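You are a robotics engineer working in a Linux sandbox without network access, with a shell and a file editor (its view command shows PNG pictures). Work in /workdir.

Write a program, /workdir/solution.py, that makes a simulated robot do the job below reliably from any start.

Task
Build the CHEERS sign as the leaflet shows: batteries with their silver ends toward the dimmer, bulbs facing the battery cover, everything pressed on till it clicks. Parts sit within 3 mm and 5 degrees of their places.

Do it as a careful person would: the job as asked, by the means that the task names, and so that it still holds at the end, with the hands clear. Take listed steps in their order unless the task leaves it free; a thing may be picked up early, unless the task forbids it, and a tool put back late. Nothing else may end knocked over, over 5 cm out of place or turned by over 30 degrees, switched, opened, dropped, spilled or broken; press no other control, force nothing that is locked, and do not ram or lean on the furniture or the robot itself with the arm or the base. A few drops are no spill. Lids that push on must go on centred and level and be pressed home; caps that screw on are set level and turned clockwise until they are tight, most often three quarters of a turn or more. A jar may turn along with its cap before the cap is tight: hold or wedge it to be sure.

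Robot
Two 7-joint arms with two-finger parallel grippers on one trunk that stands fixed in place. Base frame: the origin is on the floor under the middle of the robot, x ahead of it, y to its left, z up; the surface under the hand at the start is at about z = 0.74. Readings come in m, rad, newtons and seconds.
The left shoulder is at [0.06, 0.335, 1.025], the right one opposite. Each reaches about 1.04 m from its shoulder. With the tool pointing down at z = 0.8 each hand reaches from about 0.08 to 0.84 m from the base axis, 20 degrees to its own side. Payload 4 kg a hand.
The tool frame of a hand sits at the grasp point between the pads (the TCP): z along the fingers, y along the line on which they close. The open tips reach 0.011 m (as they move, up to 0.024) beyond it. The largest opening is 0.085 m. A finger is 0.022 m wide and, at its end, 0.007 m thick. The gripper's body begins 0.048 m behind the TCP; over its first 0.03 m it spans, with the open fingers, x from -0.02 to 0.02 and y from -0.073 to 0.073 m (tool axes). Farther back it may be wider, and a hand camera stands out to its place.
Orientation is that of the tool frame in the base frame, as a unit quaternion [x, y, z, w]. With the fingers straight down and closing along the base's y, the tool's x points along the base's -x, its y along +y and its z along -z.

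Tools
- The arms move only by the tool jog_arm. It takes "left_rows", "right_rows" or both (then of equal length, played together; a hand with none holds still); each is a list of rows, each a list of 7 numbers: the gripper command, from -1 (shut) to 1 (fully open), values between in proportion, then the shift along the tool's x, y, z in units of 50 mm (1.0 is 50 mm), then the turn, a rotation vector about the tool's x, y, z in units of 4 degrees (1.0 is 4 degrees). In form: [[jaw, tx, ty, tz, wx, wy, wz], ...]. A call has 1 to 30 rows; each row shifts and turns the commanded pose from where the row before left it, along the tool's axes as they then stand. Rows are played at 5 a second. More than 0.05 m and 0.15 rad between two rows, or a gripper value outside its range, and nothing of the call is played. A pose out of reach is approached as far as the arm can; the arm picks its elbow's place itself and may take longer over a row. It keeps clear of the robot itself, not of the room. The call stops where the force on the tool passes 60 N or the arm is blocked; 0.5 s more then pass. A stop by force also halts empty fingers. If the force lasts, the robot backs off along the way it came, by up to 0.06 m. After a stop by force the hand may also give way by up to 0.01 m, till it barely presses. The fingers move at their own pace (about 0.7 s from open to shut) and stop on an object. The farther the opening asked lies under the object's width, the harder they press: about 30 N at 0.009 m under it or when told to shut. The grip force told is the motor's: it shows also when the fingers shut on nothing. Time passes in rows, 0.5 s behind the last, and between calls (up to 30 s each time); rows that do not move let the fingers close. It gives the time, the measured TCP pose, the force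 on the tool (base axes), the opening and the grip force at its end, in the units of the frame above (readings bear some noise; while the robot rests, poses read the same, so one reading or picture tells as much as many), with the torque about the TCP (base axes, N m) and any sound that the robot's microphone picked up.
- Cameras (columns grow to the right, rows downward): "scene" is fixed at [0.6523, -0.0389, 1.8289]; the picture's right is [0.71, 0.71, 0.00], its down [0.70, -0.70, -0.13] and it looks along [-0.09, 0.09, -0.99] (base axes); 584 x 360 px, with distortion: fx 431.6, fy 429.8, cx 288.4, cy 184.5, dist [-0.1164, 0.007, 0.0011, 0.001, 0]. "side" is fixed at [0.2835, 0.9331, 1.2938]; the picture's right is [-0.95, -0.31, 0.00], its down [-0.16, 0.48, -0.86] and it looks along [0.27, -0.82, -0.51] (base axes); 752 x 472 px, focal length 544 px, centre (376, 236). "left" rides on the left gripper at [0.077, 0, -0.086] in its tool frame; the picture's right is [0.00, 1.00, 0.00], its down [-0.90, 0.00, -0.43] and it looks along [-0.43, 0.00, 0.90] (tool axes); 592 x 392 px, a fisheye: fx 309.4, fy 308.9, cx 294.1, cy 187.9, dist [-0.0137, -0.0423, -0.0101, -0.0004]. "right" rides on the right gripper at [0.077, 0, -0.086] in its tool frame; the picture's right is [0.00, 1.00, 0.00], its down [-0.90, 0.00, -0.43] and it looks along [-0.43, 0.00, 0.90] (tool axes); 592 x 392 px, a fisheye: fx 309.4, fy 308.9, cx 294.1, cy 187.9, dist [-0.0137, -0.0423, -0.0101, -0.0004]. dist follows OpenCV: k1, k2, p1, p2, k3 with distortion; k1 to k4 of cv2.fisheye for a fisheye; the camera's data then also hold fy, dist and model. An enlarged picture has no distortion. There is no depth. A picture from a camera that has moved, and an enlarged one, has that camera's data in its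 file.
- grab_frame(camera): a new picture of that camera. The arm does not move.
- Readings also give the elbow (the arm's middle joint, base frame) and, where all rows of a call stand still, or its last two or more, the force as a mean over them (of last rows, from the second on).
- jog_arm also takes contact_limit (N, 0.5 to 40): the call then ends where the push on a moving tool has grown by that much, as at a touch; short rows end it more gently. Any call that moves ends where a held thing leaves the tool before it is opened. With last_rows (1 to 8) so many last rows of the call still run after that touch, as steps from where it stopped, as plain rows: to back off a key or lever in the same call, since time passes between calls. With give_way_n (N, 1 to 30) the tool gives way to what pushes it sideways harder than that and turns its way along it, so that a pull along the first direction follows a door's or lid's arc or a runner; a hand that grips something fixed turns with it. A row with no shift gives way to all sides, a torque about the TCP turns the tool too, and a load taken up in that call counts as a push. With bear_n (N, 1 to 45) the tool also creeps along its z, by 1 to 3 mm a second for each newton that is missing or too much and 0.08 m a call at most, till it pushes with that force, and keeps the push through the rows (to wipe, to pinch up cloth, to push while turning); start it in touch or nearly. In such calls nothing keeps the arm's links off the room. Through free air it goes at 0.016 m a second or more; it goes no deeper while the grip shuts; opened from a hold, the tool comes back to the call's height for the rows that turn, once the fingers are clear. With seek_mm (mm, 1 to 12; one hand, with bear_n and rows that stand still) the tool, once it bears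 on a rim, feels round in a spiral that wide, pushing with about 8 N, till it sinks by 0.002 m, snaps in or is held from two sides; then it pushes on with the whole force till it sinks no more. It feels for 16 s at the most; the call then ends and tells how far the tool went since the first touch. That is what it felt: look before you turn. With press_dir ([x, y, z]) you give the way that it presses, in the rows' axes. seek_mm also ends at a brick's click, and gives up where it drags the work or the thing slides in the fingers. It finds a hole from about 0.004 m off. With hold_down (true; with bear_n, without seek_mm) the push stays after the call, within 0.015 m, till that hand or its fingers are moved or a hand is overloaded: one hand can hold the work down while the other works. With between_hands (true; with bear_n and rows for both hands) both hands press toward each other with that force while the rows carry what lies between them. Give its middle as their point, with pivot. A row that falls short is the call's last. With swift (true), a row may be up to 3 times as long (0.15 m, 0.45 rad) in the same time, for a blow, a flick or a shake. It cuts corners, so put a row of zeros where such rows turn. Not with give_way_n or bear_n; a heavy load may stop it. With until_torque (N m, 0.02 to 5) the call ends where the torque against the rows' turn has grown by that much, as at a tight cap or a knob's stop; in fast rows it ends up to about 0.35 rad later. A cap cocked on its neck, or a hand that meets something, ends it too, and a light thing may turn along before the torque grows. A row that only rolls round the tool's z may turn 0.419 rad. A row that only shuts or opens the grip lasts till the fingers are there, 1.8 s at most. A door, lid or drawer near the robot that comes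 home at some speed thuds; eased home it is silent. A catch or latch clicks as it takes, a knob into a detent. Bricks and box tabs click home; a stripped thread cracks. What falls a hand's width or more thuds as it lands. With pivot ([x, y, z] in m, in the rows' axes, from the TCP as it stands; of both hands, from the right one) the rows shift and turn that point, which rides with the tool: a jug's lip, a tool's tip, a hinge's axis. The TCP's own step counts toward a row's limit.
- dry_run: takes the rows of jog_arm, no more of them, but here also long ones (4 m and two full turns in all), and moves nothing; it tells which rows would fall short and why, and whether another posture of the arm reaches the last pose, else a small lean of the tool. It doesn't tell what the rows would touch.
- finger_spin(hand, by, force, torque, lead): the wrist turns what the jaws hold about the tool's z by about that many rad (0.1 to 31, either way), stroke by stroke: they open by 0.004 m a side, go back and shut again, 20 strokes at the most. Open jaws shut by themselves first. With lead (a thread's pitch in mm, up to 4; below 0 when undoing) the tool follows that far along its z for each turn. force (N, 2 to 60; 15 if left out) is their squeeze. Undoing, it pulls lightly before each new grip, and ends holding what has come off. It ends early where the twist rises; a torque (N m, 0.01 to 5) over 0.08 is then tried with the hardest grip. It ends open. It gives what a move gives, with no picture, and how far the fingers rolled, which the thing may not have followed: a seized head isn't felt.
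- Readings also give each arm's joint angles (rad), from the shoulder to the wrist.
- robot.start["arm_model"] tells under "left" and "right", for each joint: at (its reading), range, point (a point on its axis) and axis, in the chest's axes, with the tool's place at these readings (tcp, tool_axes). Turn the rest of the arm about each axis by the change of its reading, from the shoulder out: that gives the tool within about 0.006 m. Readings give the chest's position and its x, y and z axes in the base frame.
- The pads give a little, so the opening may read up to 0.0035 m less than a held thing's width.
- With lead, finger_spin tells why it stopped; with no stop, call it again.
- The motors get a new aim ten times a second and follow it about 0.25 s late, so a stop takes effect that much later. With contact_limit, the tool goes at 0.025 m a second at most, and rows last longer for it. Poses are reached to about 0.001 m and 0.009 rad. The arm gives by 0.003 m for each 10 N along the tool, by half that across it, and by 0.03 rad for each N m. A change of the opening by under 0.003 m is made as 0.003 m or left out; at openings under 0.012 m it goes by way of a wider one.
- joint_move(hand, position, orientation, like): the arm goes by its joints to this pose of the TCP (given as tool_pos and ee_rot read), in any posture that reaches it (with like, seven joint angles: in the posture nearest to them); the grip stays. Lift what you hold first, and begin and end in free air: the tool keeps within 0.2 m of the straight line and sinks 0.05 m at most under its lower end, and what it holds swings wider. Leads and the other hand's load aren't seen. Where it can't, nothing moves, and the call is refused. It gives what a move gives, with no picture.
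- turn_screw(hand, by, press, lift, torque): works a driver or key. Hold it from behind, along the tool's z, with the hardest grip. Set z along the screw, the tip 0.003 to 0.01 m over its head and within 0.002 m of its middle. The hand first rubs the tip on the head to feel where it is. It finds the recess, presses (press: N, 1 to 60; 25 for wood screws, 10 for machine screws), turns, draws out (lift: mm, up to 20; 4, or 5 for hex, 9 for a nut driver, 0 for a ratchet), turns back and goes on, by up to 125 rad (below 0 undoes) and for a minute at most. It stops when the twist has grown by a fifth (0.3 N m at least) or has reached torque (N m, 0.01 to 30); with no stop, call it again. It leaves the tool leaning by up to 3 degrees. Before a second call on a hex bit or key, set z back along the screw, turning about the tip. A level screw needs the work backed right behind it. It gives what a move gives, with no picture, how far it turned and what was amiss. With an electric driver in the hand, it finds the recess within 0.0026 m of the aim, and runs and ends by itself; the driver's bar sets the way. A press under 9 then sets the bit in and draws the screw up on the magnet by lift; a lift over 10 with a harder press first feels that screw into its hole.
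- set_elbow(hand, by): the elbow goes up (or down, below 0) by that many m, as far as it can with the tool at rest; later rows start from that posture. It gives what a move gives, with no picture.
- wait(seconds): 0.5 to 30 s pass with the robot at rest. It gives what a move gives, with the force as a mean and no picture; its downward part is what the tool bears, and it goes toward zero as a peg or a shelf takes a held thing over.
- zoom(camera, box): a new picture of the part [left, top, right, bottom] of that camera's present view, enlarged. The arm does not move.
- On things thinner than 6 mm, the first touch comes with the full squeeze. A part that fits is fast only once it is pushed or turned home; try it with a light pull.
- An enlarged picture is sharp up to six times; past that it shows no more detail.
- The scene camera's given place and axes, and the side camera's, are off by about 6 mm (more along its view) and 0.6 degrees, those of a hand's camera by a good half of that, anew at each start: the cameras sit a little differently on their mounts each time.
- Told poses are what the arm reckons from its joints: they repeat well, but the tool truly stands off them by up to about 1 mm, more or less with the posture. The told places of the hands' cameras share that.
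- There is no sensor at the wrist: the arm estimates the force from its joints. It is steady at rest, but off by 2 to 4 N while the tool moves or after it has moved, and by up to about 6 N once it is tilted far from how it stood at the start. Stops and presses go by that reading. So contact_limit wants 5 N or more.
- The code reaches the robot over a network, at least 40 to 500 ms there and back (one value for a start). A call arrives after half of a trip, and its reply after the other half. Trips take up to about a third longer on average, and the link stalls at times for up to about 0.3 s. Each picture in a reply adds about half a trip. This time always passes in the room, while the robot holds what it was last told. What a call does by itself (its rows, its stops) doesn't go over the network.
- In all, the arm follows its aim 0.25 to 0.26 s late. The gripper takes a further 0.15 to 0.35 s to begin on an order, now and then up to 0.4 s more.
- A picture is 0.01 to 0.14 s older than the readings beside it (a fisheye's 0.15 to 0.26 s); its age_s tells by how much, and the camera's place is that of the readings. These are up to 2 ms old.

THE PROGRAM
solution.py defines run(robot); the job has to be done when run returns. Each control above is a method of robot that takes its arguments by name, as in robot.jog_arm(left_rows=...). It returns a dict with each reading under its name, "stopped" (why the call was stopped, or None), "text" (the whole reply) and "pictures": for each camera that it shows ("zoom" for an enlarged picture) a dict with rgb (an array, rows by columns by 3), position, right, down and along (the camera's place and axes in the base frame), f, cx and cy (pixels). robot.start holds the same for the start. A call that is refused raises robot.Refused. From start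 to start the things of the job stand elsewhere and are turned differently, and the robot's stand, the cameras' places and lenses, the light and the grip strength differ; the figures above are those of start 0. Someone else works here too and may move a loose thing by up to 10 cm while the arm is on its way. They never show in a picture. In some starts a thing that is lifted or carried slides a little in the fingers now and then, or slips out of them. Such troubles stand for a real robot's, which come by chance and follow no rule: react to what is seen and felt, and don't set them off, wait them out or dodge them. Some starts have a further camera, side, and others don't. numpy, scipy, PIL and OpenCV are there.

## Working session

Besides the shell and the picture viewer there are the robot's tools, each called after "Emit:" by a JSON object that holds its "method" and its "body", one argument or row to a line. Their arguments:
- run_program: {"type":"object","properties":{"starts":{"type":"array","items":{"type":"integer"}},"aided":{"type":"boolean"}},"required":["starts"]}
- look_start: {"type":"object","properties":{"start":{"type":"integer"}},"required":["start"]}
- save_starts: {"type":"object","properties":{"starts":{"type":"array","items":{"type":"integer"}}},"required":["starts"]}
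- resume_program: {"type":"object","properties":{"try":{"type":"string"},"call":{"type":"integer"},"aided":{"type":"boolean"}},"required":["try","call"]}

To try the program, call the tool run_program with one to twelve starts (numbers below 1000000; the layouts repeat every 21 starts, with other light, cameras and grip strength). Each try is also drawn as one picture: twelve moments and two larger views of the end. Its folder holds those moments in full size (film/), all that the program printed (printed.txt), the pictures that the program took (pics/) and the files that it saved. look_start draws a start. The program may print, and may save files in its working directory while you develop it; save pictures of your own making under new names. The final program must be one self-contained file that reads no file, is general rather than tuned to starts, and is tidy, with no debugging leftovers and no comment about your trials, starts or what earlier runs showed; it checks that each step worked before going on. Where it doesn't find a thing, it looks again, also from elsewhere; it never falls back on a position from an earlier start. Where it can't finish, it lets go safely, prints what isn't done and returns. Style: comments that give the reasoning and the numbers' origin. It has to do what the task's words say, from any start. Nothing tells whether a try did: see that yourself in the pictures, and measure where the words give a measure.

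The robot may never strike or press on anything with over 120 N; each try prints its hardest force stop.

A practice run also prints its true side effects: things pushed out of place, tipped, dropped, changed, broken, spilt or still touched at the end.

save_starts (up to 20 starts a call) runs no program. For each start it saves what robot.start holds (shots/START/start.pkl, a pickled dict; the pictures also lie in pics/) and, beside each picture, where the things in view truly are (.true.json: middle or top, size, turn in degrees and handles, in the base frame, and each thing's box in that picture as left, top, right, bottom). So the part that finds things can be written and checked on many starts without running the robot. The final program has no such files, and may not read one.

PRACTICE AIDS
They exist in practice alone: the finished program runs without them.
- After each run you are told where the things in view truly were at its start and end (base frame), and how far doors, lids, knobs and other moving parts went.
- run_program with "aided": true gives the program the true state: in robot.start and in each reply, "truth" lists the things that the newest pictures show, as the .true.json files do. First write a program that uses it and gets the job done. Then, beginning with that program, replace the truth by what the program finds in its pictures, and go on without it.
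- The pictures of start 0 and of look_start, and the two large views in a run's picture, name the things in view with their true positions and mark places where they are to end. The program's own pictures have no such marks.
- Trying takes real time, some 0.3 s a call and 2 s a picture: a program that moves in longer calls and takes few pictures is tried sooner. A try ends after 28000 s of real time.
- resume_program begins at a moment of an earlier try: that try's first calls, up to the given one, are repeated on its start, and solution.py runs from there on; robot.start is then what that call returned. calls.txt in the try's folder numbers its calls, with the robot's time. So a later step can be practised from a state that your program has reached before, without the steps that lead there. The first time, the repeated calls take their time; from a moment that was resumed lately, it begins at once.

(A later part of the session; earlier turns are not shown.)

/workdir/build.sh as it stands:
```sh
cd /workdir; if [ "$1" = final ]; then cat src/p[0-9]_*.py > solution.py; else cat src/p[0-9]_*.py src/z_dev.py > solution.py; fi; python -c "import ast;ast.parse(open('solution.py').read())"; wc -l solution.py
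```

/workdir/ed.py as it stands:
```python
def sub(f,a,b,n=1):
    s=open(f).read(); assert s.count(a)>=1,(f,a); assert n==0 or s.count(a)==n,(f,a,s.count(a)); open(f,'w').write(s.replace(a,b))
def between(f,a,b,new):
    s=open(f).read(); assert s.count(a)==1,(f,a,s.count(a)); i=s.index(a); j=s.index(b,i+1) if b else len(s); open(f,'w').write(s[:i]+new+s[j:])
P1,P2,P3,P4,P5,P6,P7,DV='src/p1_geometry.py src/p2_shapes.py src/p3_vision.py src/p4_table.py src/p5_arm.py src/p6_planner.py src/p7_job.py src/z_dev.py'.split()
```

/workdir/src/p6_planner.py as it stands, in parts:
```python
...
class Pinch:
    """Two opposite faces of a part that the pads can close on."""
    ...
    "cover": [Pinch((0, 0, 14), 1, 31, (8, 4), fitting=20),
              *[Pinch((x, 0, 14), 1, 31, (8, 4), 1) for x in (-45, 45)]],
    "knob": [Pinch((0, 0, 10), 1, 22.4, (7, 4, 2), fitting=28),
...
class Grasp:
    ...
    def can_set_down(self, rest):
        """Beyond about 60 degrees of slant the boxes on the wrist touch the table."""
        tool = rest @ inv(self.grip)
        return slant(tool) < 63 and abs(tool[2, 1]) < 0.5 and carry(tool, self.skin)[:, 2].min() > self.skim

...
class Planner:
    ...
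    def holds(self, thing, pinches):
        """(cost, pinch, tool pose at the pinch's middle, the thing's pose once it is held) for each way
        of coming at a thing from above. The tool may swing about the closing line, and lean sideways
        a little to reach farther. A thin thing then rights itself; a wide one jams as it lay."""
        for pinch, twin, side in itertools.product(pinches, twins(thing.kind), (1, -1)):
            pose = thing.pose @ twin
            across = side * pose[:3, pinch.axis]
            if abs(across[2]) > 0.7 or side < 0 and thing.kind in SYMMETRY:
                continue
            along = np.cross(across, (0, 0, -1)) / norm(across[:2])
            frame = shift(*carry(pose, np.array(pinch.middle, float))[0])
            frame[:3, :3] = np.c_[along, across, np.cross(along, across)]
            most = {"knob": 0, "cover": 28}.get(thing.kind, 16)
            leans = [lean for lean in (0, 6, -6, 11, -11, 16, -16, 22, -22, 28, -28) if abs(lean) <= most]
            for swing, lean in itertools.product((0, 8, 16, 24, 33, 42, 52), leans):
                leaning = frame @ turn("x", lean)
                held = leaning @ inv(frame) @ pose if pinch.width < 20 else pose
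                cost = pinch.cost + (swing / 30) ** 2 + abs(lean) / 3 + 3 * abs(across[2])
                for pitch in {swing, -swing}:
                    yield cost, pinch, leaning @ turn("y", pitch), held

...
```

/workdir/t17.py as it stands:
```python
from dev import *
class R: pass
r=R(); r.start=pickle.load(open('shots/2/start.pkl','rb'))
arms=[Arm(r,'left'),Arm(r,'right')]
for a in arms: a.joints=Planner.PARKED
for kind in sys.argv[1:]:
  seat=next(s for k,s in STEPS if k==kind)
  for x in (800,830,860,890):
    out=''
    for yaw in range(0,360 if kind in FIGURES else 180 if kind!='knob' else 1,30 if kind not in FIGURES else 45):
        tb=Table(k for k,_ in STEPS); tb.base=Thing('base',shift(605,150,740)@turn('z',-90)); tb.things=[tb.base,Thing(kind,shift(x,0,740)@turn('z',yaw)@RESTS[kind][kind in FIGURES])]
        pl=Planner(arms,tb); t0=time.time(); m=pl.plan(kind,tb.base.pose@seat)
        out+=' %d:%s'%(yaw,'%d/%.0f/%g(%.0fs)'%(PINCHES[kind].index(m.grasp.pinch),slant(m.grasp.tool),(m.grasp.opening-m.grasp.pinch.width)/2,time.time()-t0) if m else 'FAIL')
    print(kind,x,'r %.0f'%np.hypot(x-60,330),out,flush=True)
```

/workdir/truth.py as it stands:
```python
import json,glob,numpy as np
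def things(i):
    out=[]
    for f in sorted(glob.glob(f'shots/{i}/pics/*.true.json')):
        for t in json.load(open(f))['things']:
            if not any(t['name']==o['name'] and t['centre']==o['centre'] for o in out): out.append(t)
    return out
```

```bash
cd /workdir && export OMP_NUM_THREADS=1; python - <<'E'
from ed import *
sub(P6,"*[Pinch((x, 0, 14), 1, 31, (8, 4), 1) for x in (-45, 45)]],","*[Pinch((x, 0, 14), 1, 31, (8, 4, 1, -2), 1) for x in (-45, 0, 45)]],")
sub(P6,'{"knob": 0, "cover": 28}','{"knob": 0, "cover": 22}')
sub(P6,"(0, 6, -6, 11, -11, 16, -16, 22, -22, 28, -28)","(0, 6, -6, 11, -11, 16, -16, 22, -22)")
sub(P6,"abs(tool[2, 1]) < 0.5 and","abs(tool[2, 1]) < 0.4 and")
E
timeout 500 python t17.py cover; timeout 400 python t3.py "[4,5,7,10,14,16]"
```

```text
cover 800 r 810  0:0/17/7(0s) 30:0/17/7(0s) 60:0/33/7(0s) 90:1/33/7(0s) 120:0/33/7(0s) 150:0/17/7(0s)
cover 830 r 838  0:0/33/7(0s) 30:0/33/7(0s) 60:0/33/7(0s) 90:3/22/7(0s) 120:0/33/7(0s) 150:0/33/7(0s)
cover 860 r 865  0:0/33/7(0s) 30:0/33/7(0s) 60:0/42/7(0s) 90:3/27/7(0s) 120:0/42/7(0s) 150:0/33/7(0s)
cover 890 r 893  0:0/42/7(0s) 30:0/42/7(0s) 60:3/42/7(0s) 90:FAIL 120:3/42/7(0s) 150:0/42/7(0s)
4 bat:L0 bat:L0 bat:L2tL0 cov:L0/6 kno:L0 sha:R1L0 C:R1L0 H:L1L0 E:L1L0 E:R1R1L0 R:L1L0 S:L1L1R0 sha:R1R0 | 8s max 1.0 trav 277 legs 86
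5 bat:L0 bat:L0 bat:L0 cov:L3/11L0 kno:L0 sha:R1L0 C:R1L1L0 H:L1L1L0 E:L1/6L1L0 E:R1R1L0 R:L3L1R0 S:L1L1R0 sha:R1R0 | 9s max 0.9 trav 317 legs 91
7 bat:L0 bat:L0 bat:R0 cov:R0R0 kno:R0 sha:L1L0 C:R1R1L0 H:L1L0 E:L1L1L0 E:R1L1R0 R:L1L0 S:L1L1R0 sha:L1R1R0 | 7s max 0.4 trav 324 legs 100
10 bat:L0 bat:L0 bat:R0 cov:R0L0 kno:R0 sha:R1L0 C:R1L1L0 H:R1L1L0 E:R1L1L0 E:L1L1L0 R:L1L0 S:L1L1R0 sha:R1L0 | 8s max 0.5 trav 338 legs 88
14 bat:L0/6 bat:L3L0 bat:L6tL0 cov:L0/6 kno:L0 sha:R1L0 C:R1L0 H:L2tL1tL1L1L0 E:L1L0 E:L1L1L0 R:L1L1L0 S:L1L0 sha:R1L1R0 | 12s max 1.9 trav 342 legs 95
16 bat:L0 bat:R0 bat:L0 cov:L0/6 kno:L0 sha:L1L0 C:R1L0 H:L1L1L0 E:R1L0 E:L1L1L0 R:L1L0 S:L1R1L0 sha:R1L0 | 7s max 0.6 trav 306 legs 79
```

```bash
cd /workdir && export OMP_NUM_THREADS=1; timeout 560 python t7.py "ST" 2>&1 | cut -c1-150; sh build.sh; mkdir -p src_020 && cp src/* src_020/
```

```text
1 True [ 0.17  0.7   0.    0.    0.   -0.26] 0.2
    t 12.1
    OFF knob [442.45  50.61 748.6 ] yaw 11.8 up [0. 0. 1.] true knob [443.   51.  748.6] yaw 35.0 up [0. 0. 1.]
    err max [2.46 6.78] mean [1.19 0.83]
2 True [ 0.07  0.48  0.    0.    0.   -0.08] 0.2
    t 10.0
    err max [2.87 4.83] mean [1.47 0.84]
3 True [-0.21 -0.24  0.    0.    0.    0.13] 0.2
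    t 13.0
    OFF knob [ 619.8  -172.16  748.6 ] yaw -12.8 up [0. 0. 1.] true knob [ 620.  -172.   748.6] yaw -170.0 up [0. 0. 1.]
    err max [2.01 7.16] mean [0.88 0.83]
4 True [-0.49 -0.14  0.    0.    0.   -0.02] 0.2
    t 12.8
    OFF rest [728.98 160.45 743.  ] yaw 87.1 up [0. 0. 1.] true rest [724. 159. 743.] yaw -93.0 up [0. 0. 1.]
    err max [5.19 5.15] mean [2.09 0.62]
6 True [-0.21  1.9   0.    0.    0.   -0.41] 0.2
    t 12.7
    OFF knob [ 703.13 -158.88  748.6 ] yaw -8.9 up [0. 0. 1.] true knob [ 703.  -158.   748.6] yaw 120.0 up [0. 0. 1.]
    err max [3.71 6.08] mean [2.22 0.86]
7 True [ 0.28  0.14  0.    0.    0.   -0.07] 0.2
    t 9.5
    OFF rest [711.87 119.4  743.  ] yaw 84.2 up [0. 0. 1.] true rest [709. 128. 743.] yaw -96.0 up [0. 0. 1.]
    MISS shamrock [ 388.21 -129.86  751.01] yaw -56.0 up [ 0.    1.   -0.03]
    err max [9.07 0.8 ] mean [1.47 0.31]
8 True [ 0.15  0.07  0.    0.    0.   -0.13] 0.2
    t 10.1
    OFF knob [402.54 271.98 748.6 ] yaw -7.2 up [0. 0. 1.] true knob [402.  272.  748.6] yaw -165.0 up [0. 0. 1.]
    MISS E [ 670. -231.  751.] yaw 62.0 up [ 0.    1.   -0.03]
    err max [4.   7.17] mean [1.63 0.91]
9 True [0.3  0.   0.   0.   0.   0.02] 0.2
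    t 8.7
    OFF knob [643.77  54.26 748.6 ] yaw 6.1 up [0. 0. 1.] true knob [645.   55.  748.6] yaw -45.0 up [0. 0. 1.]
    MISS R [410. 405. 751.] yaw 78.0 up [ 0.    1.   -0.03]
    err max [2.09 6.15] mean [0.96 0.92]
10 True [ 0.23  1.48  0.    0.    0.   -0.39] 0.2
    t 9.7
    err max [3.86 1.18] mean [1.75 0.51]
11 True [-0.06  0.48  0.    0.    0.   -0.1 ] 0.2
    t 11.1
    err max [2.14 1.07] mean [0.96 0.36]
12 True [-0.9   1.24  0.    0.    0.   -0.11] 0.2
    t 12.5
    err max [2.96 2.97] mean [1.31 0.45]
2023 solution.py
```

Emit:
{"method": "run_program", "body": {
  "starts": [22,23,36,37,38,39,40,42,43,44,45,46],
  "aided": true
}}

```text
start 22: the program ran to its end; ended at 1470 s after 738 calls; force stops 0; side effects: none; picture: runs/020_start22/film.png
truly, at the start (base frame, m): battery middle [0.74, 0.235, 0.747], turned 94.0 degrees; battery middle [0.775, -0.142, 0.747], turned -82.0 degrees; battery middle [0.786, 0.355, 0.747], turned 135.0 degrees; battery cover middle [0.778, 0.092, 0.751], turned -76.0 degrees; dimmer knob middle [0.443, 0.051, 0.749], turned 35.0 degrees; shamrock middle [0.762, -0.047, 0.751], turned 102.0 degrees; c letter middle [0.671, -0.148, 0.751], turned -178.0 degrees; h letter middle [0.492, 0.553, 0.751], turned -47.0 degrees; e letter middle [0.732, 0.463, 0.751], turned 12.0 degrees; e letter middle [0.477, -0.262, 0.751], turned 4.0 degrees; r letter middle [0.672, 0.353, 0.751], turned 154.0 degrees; s letter middle [0.525, 0.42, 0.751], turned -164.0 degrees; shamrock middle [0.426, -0.379, 0.751], turned 109.0 degrees; sign base middle [0.555, 0.1, 0.762], turned -90.0 degrees; cell rest middle [0.665, 0.1, 0.743], turned -90.0 degrees
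truly, at the end (base frame, m): battery middle [0.532, 0.201, 0.777], turned -90.0 degrees; battery middle [0.532, 0.085, 0.777], turned -90.0 degrees; battery middle [0.532, 0.143, 0.777], turned -90.0 degrees; battery cover middle [0.531, 0.143, 0.778], turned -90.0 degrees; dimmer knob middle [0.531, -0.03, 0.775], turned 14.0 degrees; shamrock middle [0.582, -0.089, 0.802], turned -90.0 degrees; c letter middle [0.582, 0.235, 0.804], turned -90.0 degrees; h letter middle [0.582, 0.181, 0.804], turned -90.0 degrees; e letter middle [0.582, 0.127, 0.804], turned -90.0 degrees; e letter middle [0.582, 0.073, 0.804], turned -90.0 degrees; r letter middle [0.582, 0.019, 0.804], turned -90.0 degrees; s letter middle [0.582, -0.035, 0.804], turned -90.0 degrees; shamrock middle [0.582, 0.289, 0.802], turned -90.0 degrees; sign base middle [0.555, 0.1, 0.762], turned -90.0 degrees
[266] Setback: the battery has slipped out of the fingers
[427] Setback: the fingers did not close on the shamrock as they should
[440] Setback: the shamrock is not where it was
[1062] Setback: the S has slipped out of the fingers
[1128] Setback: the S has slipped out of the fingers
[1240] Setback: the S has slid too far in the fingers
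[1470] END pictures 106

start 23: the program ran to its end; ended at 1767 s after 862 calls; force stops 0; side effects: none; picture: runs/020_start23/film.png
truly, at the start (base frame, m): battery middle [0.711, 0.333, 0.747], turned 42.0 degrees; battery middle [0.708, 0.415, 0.747], turned 161.0 degrees; battery middle [0.394, 0.076, 0.747], turned -98.0 degrees; battery cover middle [0.73, 0.15, 0.751], turned -90.0 degrees; dimmer knob middle [0.801, 0.139, 0.749], turned -45.0 degrees; shamrock middle [0.572, -0.276, 0.751], turned -95.0 degrees; c letter middle [0.642, -0.132, 0.751], turned 129.0 degrees; h letter middle [0.481, 0.491, 0.751], turned 21.0 degrees; e letter middle [0.438, 0.371, 0.751], turned 164.0 degrees; e letter middle [0.423, 0.15, 0.751], turned -93.0 degrees; r letter middle [0.627, 0.489, 0.751], turned 37.0 degrees; s letter middle [0.451, 0.25, 0.751], turned -161.0 degrees; shamrock middle [0.485, -0.158, 0.751], turned -123.0 degrees; sign base middle [0.555, 0.15, 0.762], turned -90.0 degrees; cell rest middle [0.665, 0.15, 0.743], turned -90.0 degrees
truly, at the end (base frame, m): battery middle [0.531, 0.251, 0.777], turned -90.0 degrees; battery middle [0.531, 0.135, 0.777], turned -90.0 degrees; battery middle [0.531, 0.193, 0.777], turned -90.0 degrees; battery cover middle [0.531, 0.193, 0.778], turned -90.0 degrees; dimmer knob middle [0.531, 0.02, 0.775], turned -60.0 degrees; shamrock middle [0.582, 0.339, 0.802], turned -90.0 degrees; c letter middle [0.582, 0.285, 0.804], turned -90.0 degrees; h letter middle [0.582, 0.231, 0.804], turned -90.0 degrees; e letter middle [0.582, 0.177, 0.804], turned -90.0 degrees; e letter middle [0.582, 0.123, 0.804], turned -90.0 degrees; r letter middle [0.582, 0.069, 0.804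], turned -90.0 degrees; s letter middle [0.582, 0.015, 0.804], turned -90.0 degrees; shamrock middle [0.582, -0.039, 0.802], turned -90.0 degrees; sign base middle [0.555, 0.15, 0.762], turned -90.0 degrees
[427] Setback: the shamrock has slipped out of the fingers
[566] Setback: the C met something above the table
[601] Setback: the C has slipped out of the fingers
[988] Setback: the E has slipped out of the fingers
[1198] Setback: the E has slipped out of the fingers
[1767] END pictures 132

start 36: the program ran to its end; ended at 1435 s after 728 calls; force stops 0; side effects: none; picture: runs/020_start36/film.png
truly, at the start (base frame, m): battery middle [0.756, 0.336, 0.747], turned 125.0 degrees; battery middle [0.75, 0.236, 0.747], turned 71.0 degrees; battery middle [0.453, 0.004, 0.747], turned 64.0 degrees; battery cover middle [0.745, 0.098, 0.751], turned -66.0 degrees; dimmer knob middle [0.757, -0.147, 0.749], turned 180.0 degrees; shamrock middle [0.363, -0.231, 0.751], turned -38.0 degrees; c letter middle [0.586, -0.196, 0.751], turned -70.0 degrees; h letter middle [0.462, 0.394, 0.751], turned -92.0 degrees; e letter middle [0.487, 0.482, 0.751], turned 81.0 degrees; e letter middle [0.47, -0.389, 0.751], turned -2.0 degrees; r letter middle [0.668, 0.329, 0.751], turned 151.0 degrees; s letter middle [0.638, 0.465, 0.751], turned 100.0 degrees; shamrock middle [0.436, -0.089, 0.751], turned 111.0 degrees; sign base middle [0.555, 0.1, 0.762], turned -90.0 degrees; cell rest middle [0.665, 0.1, 0.743], turned -90.0 degrees
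truly, at the end (base frame, m): battery middle [0.531, 0.143, 0.777], turned -90.0 degrees; battery middle [0.532, 0.085, 0.777], turned -90.0 degrees; battery middle [0.531, 0.201, 0.777], turned -90.0 degrees; battery cover middle [0.531, 0.143, 0.778], turned -90.0 degrees; dimmer knob middle [0.531, -0.03, 0.775], turned 161.0 degrees; shamrock middle [0.582, -0.089, 0.802], turned -90.0 degrees; c letter middle [0.582, 0.235, 0.804], turned -90.0 degrees; h letter middle [0.582, 0.181, 0.804], turned -90.0 degrees; e letter middle [0.582, 0.127, 0.804], turned -90.0 degrees; e letter middle [0.582, 0.073, 0.804], turned -90.0 degrees; r letter middle [0.582, 0.019, 0.804], turned -90.0 degrees; s letter middle [0.582, -0.035, 0.804], turned -90.0 degrees; shamrock middle [0.582, 0.289, 0.802], turned -90.0 degrees; sign base middle [0.555, 0.1, 0.762], turned -90.0 degrees
[206] Setback: the fingers did not close on the battery as they should
[211] Setback: the battery is not where it was
[462] Setback: the shamrock has slipped out of the fingers
[1435] END pictures 102

start 37: the program ran to its end; ended at 1616 s after 733 calls; force stops 0; side effects: none; picture: runs/020_start37/film.png
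truly, at the start (base frame, m): battery middle [0.453, 0.115, 0.747], turned 106.0 degrees; battery middle [0.775, 0.452, 0.747], turned -60.0 degrees; battery middle [0.739, -0.038, 0.747], turned -119.0 degrees; battery cover middle [0.782, 0.199, 0.751], turned -94.0 degrees; dimmer knob middle [0.498, 0.145, 0.749], turned -129.0 degrees; shamrock middle [0.497, -0.104, 0.751], turned -88.0 degrees; c letter middle [0.399, -0.144, 0.751], turned 103.0 degrees; h letter middle [0.655, 0.441, 0.751], turned 87.0 degrees; e letter middle [0.491, 0.367, 0.751], turned 98.0 degrees; e letter middle [0.627, -0.18, 0.751], turned -20.0 degrees; r letter middle [0.564, 0.569, 0.751], turned 158.0 degrees; s letter middle [0.537, 0.408, 0.751], turned 68.0 degrees; shamrock middle [0.745, -0.173, 0.751], turned -37.0 degrees; sign base middle [0.605, 0.15, 0.762], turned -90.0 degrees; cell rest middle [0.715, 0.15, 0.743], turned -90.0 degrees
truly, at the end (base frame, m): battery middle [0.581, 0.251, 0.777], turned -90.0 degrees; battery middle [0.582, 0.135, 0.777], turned -90.0 degrees; battery middle [0.581, 0.193, 0.777], turned -90.0 degrees; battery cover middle [0.581, 0.193, 0.778], turned -90.0 degrees; dimmer knob middle [0.581, 0.02, 0.775], turned -152.0 degrees; shamrock middle [0.632, 0.339, 0.802], turned -90.0 degrees; c letter middle [0.632, 0.285, 0.804], turned -90.0 degrees; h letter middle [0.632, 0.231, 0.804], turned -90.0 degrees; e letter middle [0.632, 0.123, 0.804], turned -90.0 degrees; e letter middle [0.632, 0.177, 0.804], turned -90.0 degrees; r letter middle [0.632, 0.069, 0.804], turned -90.0 degrees; s letter middle [0.632, 0.015, 0.804], turned -90.0 degrees; shamrock middle [0.632, -0.039, 0.802], turned -90.0 degrees; sign base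 middle [0.605, 0.15, 0.762], turned -90.0 degrees
[340] Setback: the battery has slipped out of the fingers
[964] Setback: the E met something above the table
[1422] Setback: the S has slid too far in the fingers
[1616] END pictures 108

start 38: the program ran to its end; ended at 1260 s after 634 calls; force stops 0; side effects: none; picture: runs/020_start38/film.png
truly, at the start (base frame, m): battery middle [0.638, 0.577, 0.747], turned -158.0 degrees; battery middle [0.672, -0.037, 0.747], turned 108.0 degrees; battery middle [0.45, 0.325, 0.747], turned -117.0 degrees; battery cover middle [0.728, 0.233, 0.751], turned -78.0 degrees; dimmer knob middle [0.673, 0.071, 0.749], turned 7.0 degrees; shamrock middle [0.751, -0.03, 0.751], turned 19.0 degrees; c letter middle [0.597, -0.069, 0.751], turned 47.0 degrees; h letter middle [0.752, 0.47, 0.751], turned -21.0 degrees; e letter middle [0.469, 0.728, 0.751], turned 75.0 degrees; e letter middle [0.393, -0.011, 0.751], turned -163.0 degrees; r letter middle [0.716, 0.415, 0.751], turned -120.0 degrees; s letter middle [0.381, 0.442, 0.751], turned 91.0 degrees; shamrock middle [0.662, -0.205, 0.751], turned 145.0 degrees; sign base middle [0.555, 0.25, 0.762], turned -90.0 degrees; cell rest middle [0.665, 0.25, 0.743], turned -90.0 degrees
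truly, at the end (base frame, m): battery middle [0.531, 0.293, 0.777], turned -90.0 degrees; battery middle [0.532, 0.235, 0.777], turned -90.0 degrees; battery middle [0.531, 0.351, 0.777], turned -91.0 degrees; battery cover middle [0.531, 0.293, 0.778], turned -90.0 degrees; dimmer knob middle [0.531, 0.12, 0.775], turned -19.0 degrees; shamrock middle [0.582, 0.439, 0.802], turned -90.0 degrees; c letter middle [0.582, 0.385, 0.804], turned -90.0 degrees; h letter middle [0.867, 0.442, 0.752], turned 27.0 degrees; e letter middle [0.469, 0.728, 0.751], turned 75.0 degrees; e letter middle [0.393, -0.011, 0.751], turned -163.0 degrees; r letter middle [0.716, 0.415, 0.751], turned -120.0 degrees; s letter middle [0.381, 0.442, 0.751], turned 91.0 degrees; shamrock middle [0.662, -0.205, 0.751], turned 145.0 degrees; sign base middle [0.555, 0.25, 0.762], turned -90.0 degrees; cell rest middle [0.665, 0.25, 0.743], turned -90.0 degrees
[283] Setback: the battery does not click home
[358] Setback: the battery does not click home
[650] Setback: the shamrock has slipped out of the fingers
[939] Setback: the H has slipped out of the fingers
[1255] Giving up, as no H is to be seen where it can be taken. Not done: H, E, E, R, S, shamrock
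[1260] END pictures 135

start 39: the program ran to its end; ended at 1348 s after 664 calls; force stops 0; side effects: none; picture: runs/020_start39/film.png
truly, at the start (base frame, m): battery middle [0.425, 0.161, 0.747], turned -129.0 degrees; battery middle [0.79, -0.086, 0.747], turned -76.0 degrees; battery middle [0.708, -0.354, 0.747], turned -41.0 degrees; battery cover middle [0.771, 0.072, 0.751], turned -83.0 degrees; dimmer knob middle [0.619, -0.263, 0.749], turned -118.0 degrees; shamrock middle [0.579, -0.418, 0.751], turned 147.0 degrees; c letter middle [0.403, -0.208, 0.751], turned -151.0 degrees; h letter middle [0.7, 0.255, 0.751], turned 49.0 degrees; e letter middle [0.538, 0.39, 0.751], turned 132.0 degrees; e letter middle [0.502, -0.253, 0.751], turned 131.0 degrees; r letter middle [0.413, 0.346, 0.751], turned -49.0 degrees; s letter middle [0.738, 0.367, 0.751], turned -146.0 degrees; shamrock middle [0.702, -0.237, 0.751], turned 171.0 degrees; sign base middle [0.605, 0.05, 0.762], turned -90.0 degrees; cell rest middle [0.715, 0.05, 0.743], turned -90.0 degrees
truly, at the end (base frame, m): battery middle [0.581, 0.151, 0.777], turned -90.0 degrees; battery middle [0.582, 0.035, 0.777], turned -90.0 degrees; battery middle [0.581, 0.093, 0.777], turned -90.0 degrees; battery cover middle [0.581, 0.093, 0.778], turned -90.0 degrees; dimmer knob middle [0.581, -0.08, 0.775], turned -105.0 degrees; shamrock middle [0.632, -0.139, 0.802], turned -90.0 degrees; c letter middle [0.632, 0.185, 0.804], turned -90.0 degrees; h letter middle [0.632, 0.131, 0.804], turned -90.0 degrees; e letter middle [0.632, 0.077, 0.804], turned -90.0 degrees; e letter middle [0.632, 0.023, 0.804], turned -90.0 degrees; r letter middle [0.632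, -0.031, 0.804], turned -90.0 degrees; s letter middle [0.632, -0.085, 0.804], turned -90.0 degrees; shamrock middle [0.632, 0.239, 0.802], turned -90.0 degrees
[737] Setback: the H has slid too far in the fingers
[1348] END pictures 94

start 40: the program ran to its end; ended at 1313 s after 653 calls; force stops 0; side effects: none; picture: runs/020_start40/film.png
truly, at the start (base frame, m): battery middle [0.713, 0.408, 0.747], turned -24.0 degrees; battery middle [0.778, -0.047, 0.747], turned 173.0 degrees; battery middle [0.507, 0.071, 0.747], turned -156.0 degrees; battery cover middle [0.783, 0.131, 0.751], turned -87.0 degrees; dimmer knob middle [0.828, -0.148, 0.749], turned -22.0 degrees; shamrock middle [0.764, -0.282, 0.751], turned -19.0 degrees; c letter middle [0.721, -0.134, 0.751], turned -10.0 degrees; h letter middle [0.638, 0.573, 0.751], turned 87.0 degrees; e letter middle [0.385, 0.18, 0.751], turned 122.0 degrees; e letter middle [0.624, -0.274, 0.751], turned 126.0 degrees; r letter middle [0.414, 0.385, 0.751], turned 69.0 degrees; s letter middle [0.756, 0.296, 0.751], turned -10.0 degrees; shamrock middle [0.527, -0.329, 0.751], turned -2.0 degrees; sign base middle [0.605, 0.1, 0.762], turned -90.0 degrees; cell rest middle [0.715, 0.1, 0.743], turned -90.0 degrees
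truly, at the end (base frame, m): battery middle [0.581, 0.143, 0.777], turned -90.0 degrees; battery middle [0.581, 0.085, 0.777], turned -90.0 degrees; battery middle [0.581, 0.201, 0.777], turned -90.0 degrees; battery cover middle [0.581, 0.143, 0.778], turned -90.0 degrees; dimmer knob middle [0.581, -0.03, 0.775], turned 13.0 degrees; shamrock middle [0.632, 0.289, 0.802], turned -90.0 degrees; c letter middle [0.632, 0.235, 0.804], turned -90.0 degrees; h letter middle [0.632, 0.181, 0.804], turned -90.0 degrees; e letter middle [0.632, 0.127, 0.804], turned -90.0 degrees; e letter middle [0.632, 0.073, 0.804], turned -90.0 degrees; r letter middle [0.632, 0.019, 0.804], turned -90.0 degrees; s letter middle [0.632, -0.035, 0.804], turned -90.0 degrees; shamrock middle [0.632, -0.089, 0.802], turned -90.0 degrees; sign base middle [0.605, 0.1, 0.762], turned -90.0 degrees
[761] Setback: the E is not where it was
[1313] END pictures 92

start 42: the program ran to its end; ended at 1423 s after 688 calls; force stops 0; side effects: none; picture: runs/020_start42/film.png
truly, at the start (base frame, m): battery middle [0.633, 0.06, 0.747], turned -111.0 degrees; battery middle [0.577, 0.435, 0.747], turned 123.0 degrees; battery middle [0.438, 0.148, 0.747], turned -66.0 degrees; battery cover middle [0.729, 0.032, 0.751], turned 100.0 degrees; dimmer knob middle [0.463, 0.076, 0.749], turned 169.0 degrees; shamrock middle [0.475, -0.129, 0.751], turned -91.0 degrees; c letter middle [0.428, -0.022, 0.751], turned 163.0 degrees; h letter middle [0.661, 0.314, 0.751], turned -93.0 degrees; e letter middle [0.721, 0.401, 0.751], turned 33.0 degrees; e letter middle [0.58, -0.292, 0.751], turned -113.0 degrees; r letter middle [0.596, 0.516, 0.751], turned 72.0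 degrees; s letter middle [0.423, 0.298, 0.751], turned -56.0 degrees; shamrock middle [0.345, -0.157, 0.751], turned 93.0 degrees; sign base middle [0.555, 0.15, 0.762], turned -90.0 degrees; cell rest middle [0.665, 0.15, 0.743], turned -90.0 degrees
truly, at the end (base frame, m): battery middle [0.531, 0.135, 0.777], turned -90.0 degrees; battery middle [0.531, 0.193, 0.777], turned -91.0 degrees; battery middle [0.531, 0.251, 0.777], turned -90.0 degrees; battery cover middle [0.531, 0.193, 0.778], turned 90.0 degrees; dimmer knob middle [0.531, 0.02, 0.775], turned 170.0 degrees; shamrock middle [0.582, 0.339, 0.802], turned -90.0 degrees; c letter middle [0.582, 0.285, 0.804], turned -90.0 degrees; h letter middle [0.582, 0.231, 0.804], turned -90.0 degrees; e letter middle [0.582, 0.123, 0.804], turned -90.0 degrees; e letter middle [0.582, 0.177, 0.804], turned -90.0 degrees; r letter middle [0.582, 0.069, 0.804], turned -90.0 degrees; s letter middle [0.582, 0.015, 0.804], turned -90.0 degrees; shamrock middle [0.582, -0.039, 0.802], turned -90.0 degrees; sign base middle [0.555, 0.15, 0.762], turned -90.0 degrees
[258] Setback: the fingers did not close on the battery as they should
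[272] Setback: the battery is not where it was
[1423] END pictures 104

start 43: the program ran to its end; ended at 1402 s after 652 calls; force stops 0; side effects: none; picture: runs/020_start43/film.png
truly, at the start (base frame, m): battery middle [0.74, 0.235, 0.747], turned 94.0 degrees; battery middle [0.775, -0.142, 0.747], turned -82.0 degrees; battery middle [0.786, 0.355, 0.747], turned 135.0 degrees; battery cover middle [0.778, 0.092, 0.751], turned -76.0 degrees; dimmer knob middle [0.443, 0.051, 0.749], turned 35.0 degrees; shamrock middle [0.762, -0.047, 0.751], turned 102.0 degrees; c letter middle [0.671, -0.148, 0.751], turned -178.0 degrees; h letter middle [0.492, 0.553, 0.751], turned -47.0 degrees; e letter middle [0.732, 0.463, 0.751], turned 12.0 degrees; e letter middle [0.477, -0.262, 0.751], turned 4.0 degrees; r letter middle [0.672, 0.353, 0.751], turned 154.0 degrees; s letter middle [0.525, 0.42, 0.751], turned -164.0 degrees; shamrock middle [0.426, -0.379, 0.751], turned 109.0 degrees; sign base middle [0.555, 0.1, 0.762], turned -90.0 degrees; cell rest middle [0.665, 0.1, 0.743], turned -90.0 degrees
truly, at the end (base frame, m): battery middle [0.531, 0.201, 0.777], turned -90.0 degrees; battery middle [0.532, 0.085, 0.777], turned -90.0 degrees; battery middle [0.532, 0.143, 0.777], turned -90.0 degrees; battery cover middle [0.531, 0.143, 0.778], turned -90.0 degrees; dimmer knob middle [0.531, -0.03, 0.775], turned 52.0 degrees; shamrock middle [0.582, -0.089, 0.802], turned -90.0 degrees; c letter middle [0.582, 0.235, 0.804], turned -90.0 degrees; h letter middle [0.582, 0.181, 0.804], turned -90.0 degrees; e letter middle [0.582, 0.127, 0.804], turned -90.0 degrees; e letter middle [0.582, 0.073, 0.804], turned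 -90.0 degrees; r letter middle [0.582, 0.019, 0.804], turned -90.0 degrees; s letter middle [0.582, -0.035, 0.804], turned -89.0 degrees; shamrock middle [0.582, 0.289, 0.802], turned -90.0 degrees; sign base middle [0.555, 0.1, 0.762], turned -90.0 degrees
[191] Setback: the battery has slid too far in the fingers
[1402] END pictures 94

start 44: the program ran to its end; ended at 1623 s after 754 calls; force stops 0; side effects: none; picture: runs/020_start44/film.png
truly, at the start (base frame, m): battery middle [0.711, 0.333, 0.747], turned 42.0 degrees; battery middle [0.708, 0.415, 0.747], turned 161.0 degrees; battery middle [0.394, 0.076, 0.747], turned -98.0 degrees; battery cover middle [0.73, 0.15, 0.751], turned -90.0 degrees; dimmer knob middle [0.8, 0.14, 0.749], turned -44.0 degrees; shamrock middle [0.572, -0.275, 0.751], turned -95.0 degrees; c letter middle [0.642, -0.132, 0.751], turned 129.0 degrees; h letter middle [0.481, 0.491, 0.751], turned 21.0 degrees; e letter middle [0.438, 0.372, 0.751], turned 164.0 degrees; e letter middle [0.423, 0.15, 0.751], turned -93.0 degrees; r letter middle [0.627, 0.489, 0.751], turned 38.0 degrees; s letter middle [0.451, 0.251, 0.751], turned -161.0 degrees; shamrock middle [0.485, -0.158, 0.751], turned -123.0 degrees; sign base middle [0.555, 0.15, 0.762], turned -90.0 degrees; cell rest middle [0.665, 0.15, 0.743], turned -90.0 degrees
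truly, at the end (base frame, m): battery middle [0.531, 0.251, 0.777], turned -90.0 degrees; battery middle [0.531, 0.135, 0.777], turned -90.0 degrees; battery middle [0.531, 0.193, 0.777], turned -90.0 degrees; battery cover middle [0.531, 0.193, 0.778], turned -90.0 degrees; dimmer knob middle [0.531, 0.02, 0.775], turned -53.0 degrees; shamrock middle [0.582, 0.339, 0.802], turned -90.0 degrees; c letter middle [0.582, 0.285, 0.804], turned -90.0 degrees; h letter middle [0.582, 0.231, 0.804], turned -90.0 degrees; e letter middle [0.582, 0.177, 0.804], turned -90.0 degrees; e letter middle [0.582, 0.123, 0.804], turned -90.0 degrees; r letter middle [0.582, 0.069, 0.804], turned -89.0 degrees; s letter middle [0.582, 0.015, 0.804], turned -90.0 degrees; shamrock middle [0.582, -0.039, 0.802], turned -90.0 degrees; sign base middle [0.555, 0.15, 0.762], turned -90.0 degrees
[410] Setback: the shamrock has slipped out of the fingers
[592] Setback: the shamrock has slipped out of the fingers
[631] Setback: the shamrock has slipped out of the fingers
[1622] END pictures 106

start 45: the program ran to its end; ended at 1573 s after 779 calls; force stops 0; side effects: none; picture: runs/020_start45/film.png
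truly, at the start (base frame, m): battery middle [0.754, 0.099, 0.747], turned 150.0 degrees; battery middle [0.774, -0.092, 0.747], turned -31.0 degrees; battery middle [0.45, 0.087, 0.747], turned 97.0 degrees; battery cover middle [0.757, 0.263, 0.751], turned 92.0 degrees; dimmer knob middle [0.62, -0.172, 0.749], turned -170.0 degrees; shamrock middle [0.42, -0.026, 0.751], turned -28.0 degrees; c letter middle [0.705, -0.173, 0.751], turned 132.0 degrees; h letter middle [0.456, 0.429, 0.751], turned -85.0 degrees; e letter middle [0.447, 0.156, 0.751], turned 157.0 degrees; e letter middle [0.758, -0.015, 0.751], turned 78.0 degrees; r letter middle [0.671, 0.306, 0.751], turned 84.0 degrees; s letter middle [0.581, 0.364, 0.751], turned 9.0 degrees; shamrock middle [0.451, -0.189, 0.751], turned 99.0 degrees; sign base middle [0.555, 0.1, 0.762], turned -90.0 degrees; cell rest middle [0.665, 0.1, 0.743], turned -90.0 degrees
truly, at the end (base frame, m): battery middle [0.531, 0.143, 0.777], turned -90.0 degrees; battery middle [0.531, 0.085, 0.777], turned -90.0 degrees; battery middle [0.531, 0.201, 0.777], turned -90.0 degrees; battery cover middle [0.531, 0.143, 0.778], turned 90.0 degrees; dimmer knob middle [0.531, -0.03, 0.775], turned -127.0 degrees; shamrock middle [0.582, 0.289, 0.802], turned -90.0 degrees; c letter middle [0.582, 0.235, 0.804], turned -90.0 degrees; h letter middle [0.582, 0.181, 0.804], turned -90.0 degrees; e letter middle [0.582, 0.127, 0.804], turned -90.0 degrees; e letter middle [0.582, 0.073, 0.804], turned -90.0 degrees; r letter middle [0.582, 0.019, 0.804], turned -90.0 degrees; s letter middle [0.582, -0.035, 0.804], turned -90.0 degrees; shamrock middle [0.582, -0.089, 0.802], turned -90.0 degrees; sign base middle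 [0.555, 0.1, 0.762], turned -90.0 degrees
[205] Setback: the battery has slipped out of the fingers
[234] Setback: the battery has slipped out of the fingers
[443] Setback: the fingers did not close on the knob as they should
[448] Setback: the knob is not where it was
[972] Setback: the E has slid too far in the fingers
[1501] Setback: the shamrock met something above the table
[1573] END pictures 109

start 46: the program ran to its end; ended at 1583 s after 748 calls; force stops 0; side effects: none; picture: runs/020_start46/film.png
truly, at the start (base frame, m): battery middle [0.639, 0.419, 0.747], turned 103.0 degrees; battery middle [0.678, 0.197, 0.747], turned 145.0 degrees; battery middle [0.507, 0.105, 0.747], turned 145.0 degrees; battery cover middle [0.805, 0.216, 0.751], turned -108.0 degrees; dimmer knob middle [0.443, 0.0, 0.749], turned -170.0 degrees; shamrock middle [0.667, -0.269, 0.751], turned 34.0 degrees; c letter middle [0.524, -0.114, 0.751], turned -163.0 degrees; h letter middle [0.805, 0.466, 0.751], turned -59.0 degrees; e letter middle [0.669, 0.526, 0.751], turned 2.0 degrees; e letter middle [0.748, -0.162, 0.751], turned 55.0 degrees; r letter middle [0.518, 0.443, 0.751], turned 176.0 degrees; s letter middle [0.763, 0.372, 0.751], turned -78.0 degrees; shamrock middle [0.724, -0.068, 0.751], turned 1.0 degrees; sign base middle [0.605, 0.15, 0.762], turned -90.0 degrees; cell rest middle [0.724, 0.159, 0.743], turned -93.0 degrees
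truly, at the end (base frame, m): battery middle [0.581, 0.193, 0.777], turned -90.0 degrees; battery middle [0.582, 0.135, 0.777], turned -90.0 degrees; battery middle [0.581, 0.251, 0.777], turned -89.0 degrees; battery cover middle [0.581, 0.193, 0.778], turned -90.0 degrees; dimmer knob middle [0.581, 0.02, 0.775], turned -153.0 degrees; shamrock middle [0.632, -0.039, 0.802], turned -90.0 degrees; c letter middle [0.632, 0.285, 0.804], turned -90.0 degrees; h letter middle [0.632, 0.231, 0.804], turned -90.0 degrees; e letter middle [0.632, 0.177, 0.804], turned -90.0 degrees; e letter middle [0.632, 0.123, 0.804], turned -90.0 degrees; r letter middle [0.632, 0.069, 0.804], turned -89.0 degrees; s letter middle [0.632, 0.015, 0.804], turned -90.0 degrees; shamrock middle [0.632, 0.339, 0.802], turned -89.0 degrees; sign base middle [0.605, 0.15, 0.762], turned -90.0 degrees
[396] Setback: the fingers did not close on the knob as they should
[402] Setback: the knob is not where it was
[854] Setback: the E has slipped out of the fingers
[957] Setback: the E has slipped out of the fingers
[1583] END pictures 110
```

```bash
cd /workdir && export OMP_NUM_THREADS=1; python lg.py 020_start38 200 1260 | head -150
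```

```text
== runs/020_start38
[ 235.6] v29 + new S [381.5 441.1 750.6] yaw 90.5 down 1.00 0.92
[ 235.6] search -> True
[ 235.6] TAKE left battery [452.1 325.6 747. ] yaw -116.8  pinch 0 slant 0 lean 0 open 28
[ 270.6] lower h 15.2 False err [ 0.7 -0.3] [ 0.5 -0.5 -0.3]
[ 276.3] lower h 15.4 False err [-0.2 0.3] [-0. -0.2 0.3]
[ 281.9] lower h 15.3 False err [ 0.5 -0.7] [ 0.3 0.2 -0.2]
[ 283.0] !! Setback: the battery does not click home
[ 284.1] PUT battery [405.5 346.9 747. ] yaw -120.0 
[ 299.9] IDENTIFY battery [405.5 346.9 747. ] yaw -120.0 
[ 309.9] v36 * moved battery [408.2 344.9 747. ] yaw -119.9  [ 2.8 -2. 0. ]
[ 309.9] TAKE left battery [408.2 344.9 747. ] yaw -119.9  pinch 0 slant 0 lean 0 open 28
[ 345.0] lower h 15.1 False err [ 0. -0.2] [ 0.2 -0.6 0.3]
[ 350.7] lower h 14.9 False err [ 0.1 -0.1] [ 0. 0. -0.3]
[ 356.4] lower h 14.9 False err [ 0.5 -0.3] [-0.1 -0.1 0.1]
[ 357.5] !! Setback: the battery does not click home
[ 358.4] PUT battery [405.5 380. 747. ] yaw -120.0 
[ 362.6] v42 base True [0. 0. 0. 0. 0. 0.] 0.10 0.45
[ 374.8] IDENTIFY battery [405.5 380. 747. ] yaw -120.0 
[ 381.0] TAKE left battery [404.1 381.1 747. ] yaw -120.1  pinch 0 slant 0 lean 0 open 28
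[ 415.5] lower h 15.0 False err [0.1 0.1] [ 0.1 0. -0.1]
[ 421.4] lower h 15.0 False err [0.2 0.1] [-0.4 0.3 0.4]
[ 423.7] v48 base True [ 8.1 -0.1 0. 0. 0. 0. ] 0.29 0.98
[ 431.1] ~ jog_arm {'bear_n': 25, 'seek_mm': 5} the left tool went since the first touch: [0.0, 0.0001, -0.0058] / heard: snap / stopped in row 10 (left hand): it sank an
[ 431.1] press 25 {'seek_mm': 5} True [-0.1 1.3 -1.1]
[ 433.8] press 35 {} True [-0. 1.4 -1.4]
[ 439.2] TAKE left battery [639.6 575.6 747. ] yaw -158.2  pinch 0 slant 0 lean 0 open 28
[ 487.4] TAKE left battery [673.5 -39.6 747. ] yaw 107.8  pinch 0 slant 8 lean 0 open 28
[ 532.0] lower h 4.4 False err [0.1 2.3] [0. 0.1 0.1]
[ 534.7] press 25 {} True [ 0.4 2.2 -1.3]
[ 539.9] TAKE left cover [728.7 232.4 751.5] yaw 101.4 std pinch 0 slant 0 lean 0 open 45
[ 546.2] v58 * moved rest [663.9 248.8 743. ] yaw 90.7 std [-4.8 0.4 0. ]
[ 563.7] v59 grip [ 0.4 -0. 19.3] d [ 0.5 -0. 4.3] [ 0. -0. 0.1] 0.77 1.00 w 30.8
[ 582.5] TAKE left knob [672.6 69.9 748.6] yaw -18.2 std pinch 0 slant 8 lean 0 open 36
[ 624.7] TAKE left shamrock [751.8 -30.3 750.7] yaw 19.2 down pinch 1 slant 24 lean 0 open 61
[ 644.1] PUT shamrock [406.3 288.8 750.7] yaw -30.0 down
[ 647.9] ~ joint_move {} heard: thud / stopped (left hand): the held thing left the tool; the commanded pose is now the measured one
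[ 649.8] !! Setback: the shamrock has slipped out of the fingers
[ 649.8] SEARCH shamrock 2
[ 656.1] v67 + new shamrock [778.7 99.5 763.1] yaw 157.7 up [-1. 0. -0.02] 1.00 0.76
[ 656.1] search -> True
[ 656.1] TAKE left shamrock [778.7 99.5 763.1] yaw 157.7 up [-1. 0. -0.02] pinch 0 slant 16 lean 0 open 32
[ 676.5] PUT shamrock [376. 250. 763.1] yaw 90.0 up [-1. 0. -0.02]
[ 696.0] TAKE left shamrock [376. 250. 763.1] yaw 90.0 up [-1. 0. -0.02] pinch 0 slant 33 lean 0 open 32
[ 718.4] PUT shamrock [436. 410. 776.2] yaw -120.0 std
[ 740.8] IDENTIFY shamrock [436. 410. 776.2] yaw -120.0 std
[ 753.3] TAKE left shamrock [436.3 409.1 776.2] yaw 59.7 std pinch 0 slant 8 lean 0 open 32
[ 801.9] TAKE right C [596.3 -68.5 750.6] yaw 46.5 down pinch 1 slant 33 lean 0 open 61
[ 814.8] v77 base True [0. 0. 0. 0. 0. 0.] 0.38 0.17
[ 814.8] v77 * moved C [598.1 -71.6 750.6] yaw 46.6 down [ 1.8 -3.1 0. ]
[ 827.6] PUT C [405. 208.9 778. ] yaw -150.0 std
[ 851.5] lower h 6.5 False err [0.2 0.1] [ 0.3 0.3 -0.2]
[ 855.3] TAKE left C [405. 208.9 778. ] yaw -150.0 std pinch 0 slant 0 lean 0 open 32
[ 868.5] v79 base True [0. 0. 0. 0. 0. 0.] 0.12 0.15
[ 905.7] TAKE left H [752.5 468.4 750.6] yaw -20.6 down pinch 1 slant 33 lean 0 open 61
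[ 934.6] PUT H [405.2 370.3 778. ] yaw 180.0 std
[ 936.3] ~ joint_move {} stopped (left hand): the held thing left the tool; the commanded pose is now the measured one
[ 939.0] !! Setback: the H has slipped out of the fingers
[ 939.0] SEARCH H 2
[ 945.9] v84 + new H [868.1 441.5 750.6] yaw 28.5 up [ 0. -1. -0.03] 1.00 0.88
[ 945.9] search -> True
[ 945.9] SEARCH H 4
[ 968.7] v88 * moved rest [668.3 248.4 743. ] yaw 89.7 std [ 3.1 -1.6 0. ]
[1023.4] v97 * moved rest [664.6 249.4 743. ] yaw 89.8 std [-3.7 1. 0. ]
[1028.8] v98 * moved rest [667.7 249.1 743. ] yaw 90.5 std [ 3.1 -0.3 0. ]
[1066.9] v104 * moved E [395.3 -10.2 750.6] yaw -163.6 down [3.4 1.2 0. ]
[1113.3] v111 * moved rest [664.8 249.3 743. ] yaw 89.8 std [-3.5 2.6 0. ]
[1124.8] v113 * moved rest [668.3 248.2 743. ] yaw 89.3 std [ 2.9 -2.3 0. ]
[1209.2] v127 * moved rest [665.2 248.2 743. ] yaw 89.9 std [-3.1 0. 0. ]
[1214.0] v128 * moved rest [668.1 249.6 743. ] yaw 90.4 std [3. 1.4 0. ]
[1254.6] search -> False
[1254.6] !! Giving up, as no H is to be seen where it can be taken. Not done: H, E, E, R, S, shamrock
[1259.5] !! END pictures 135
```

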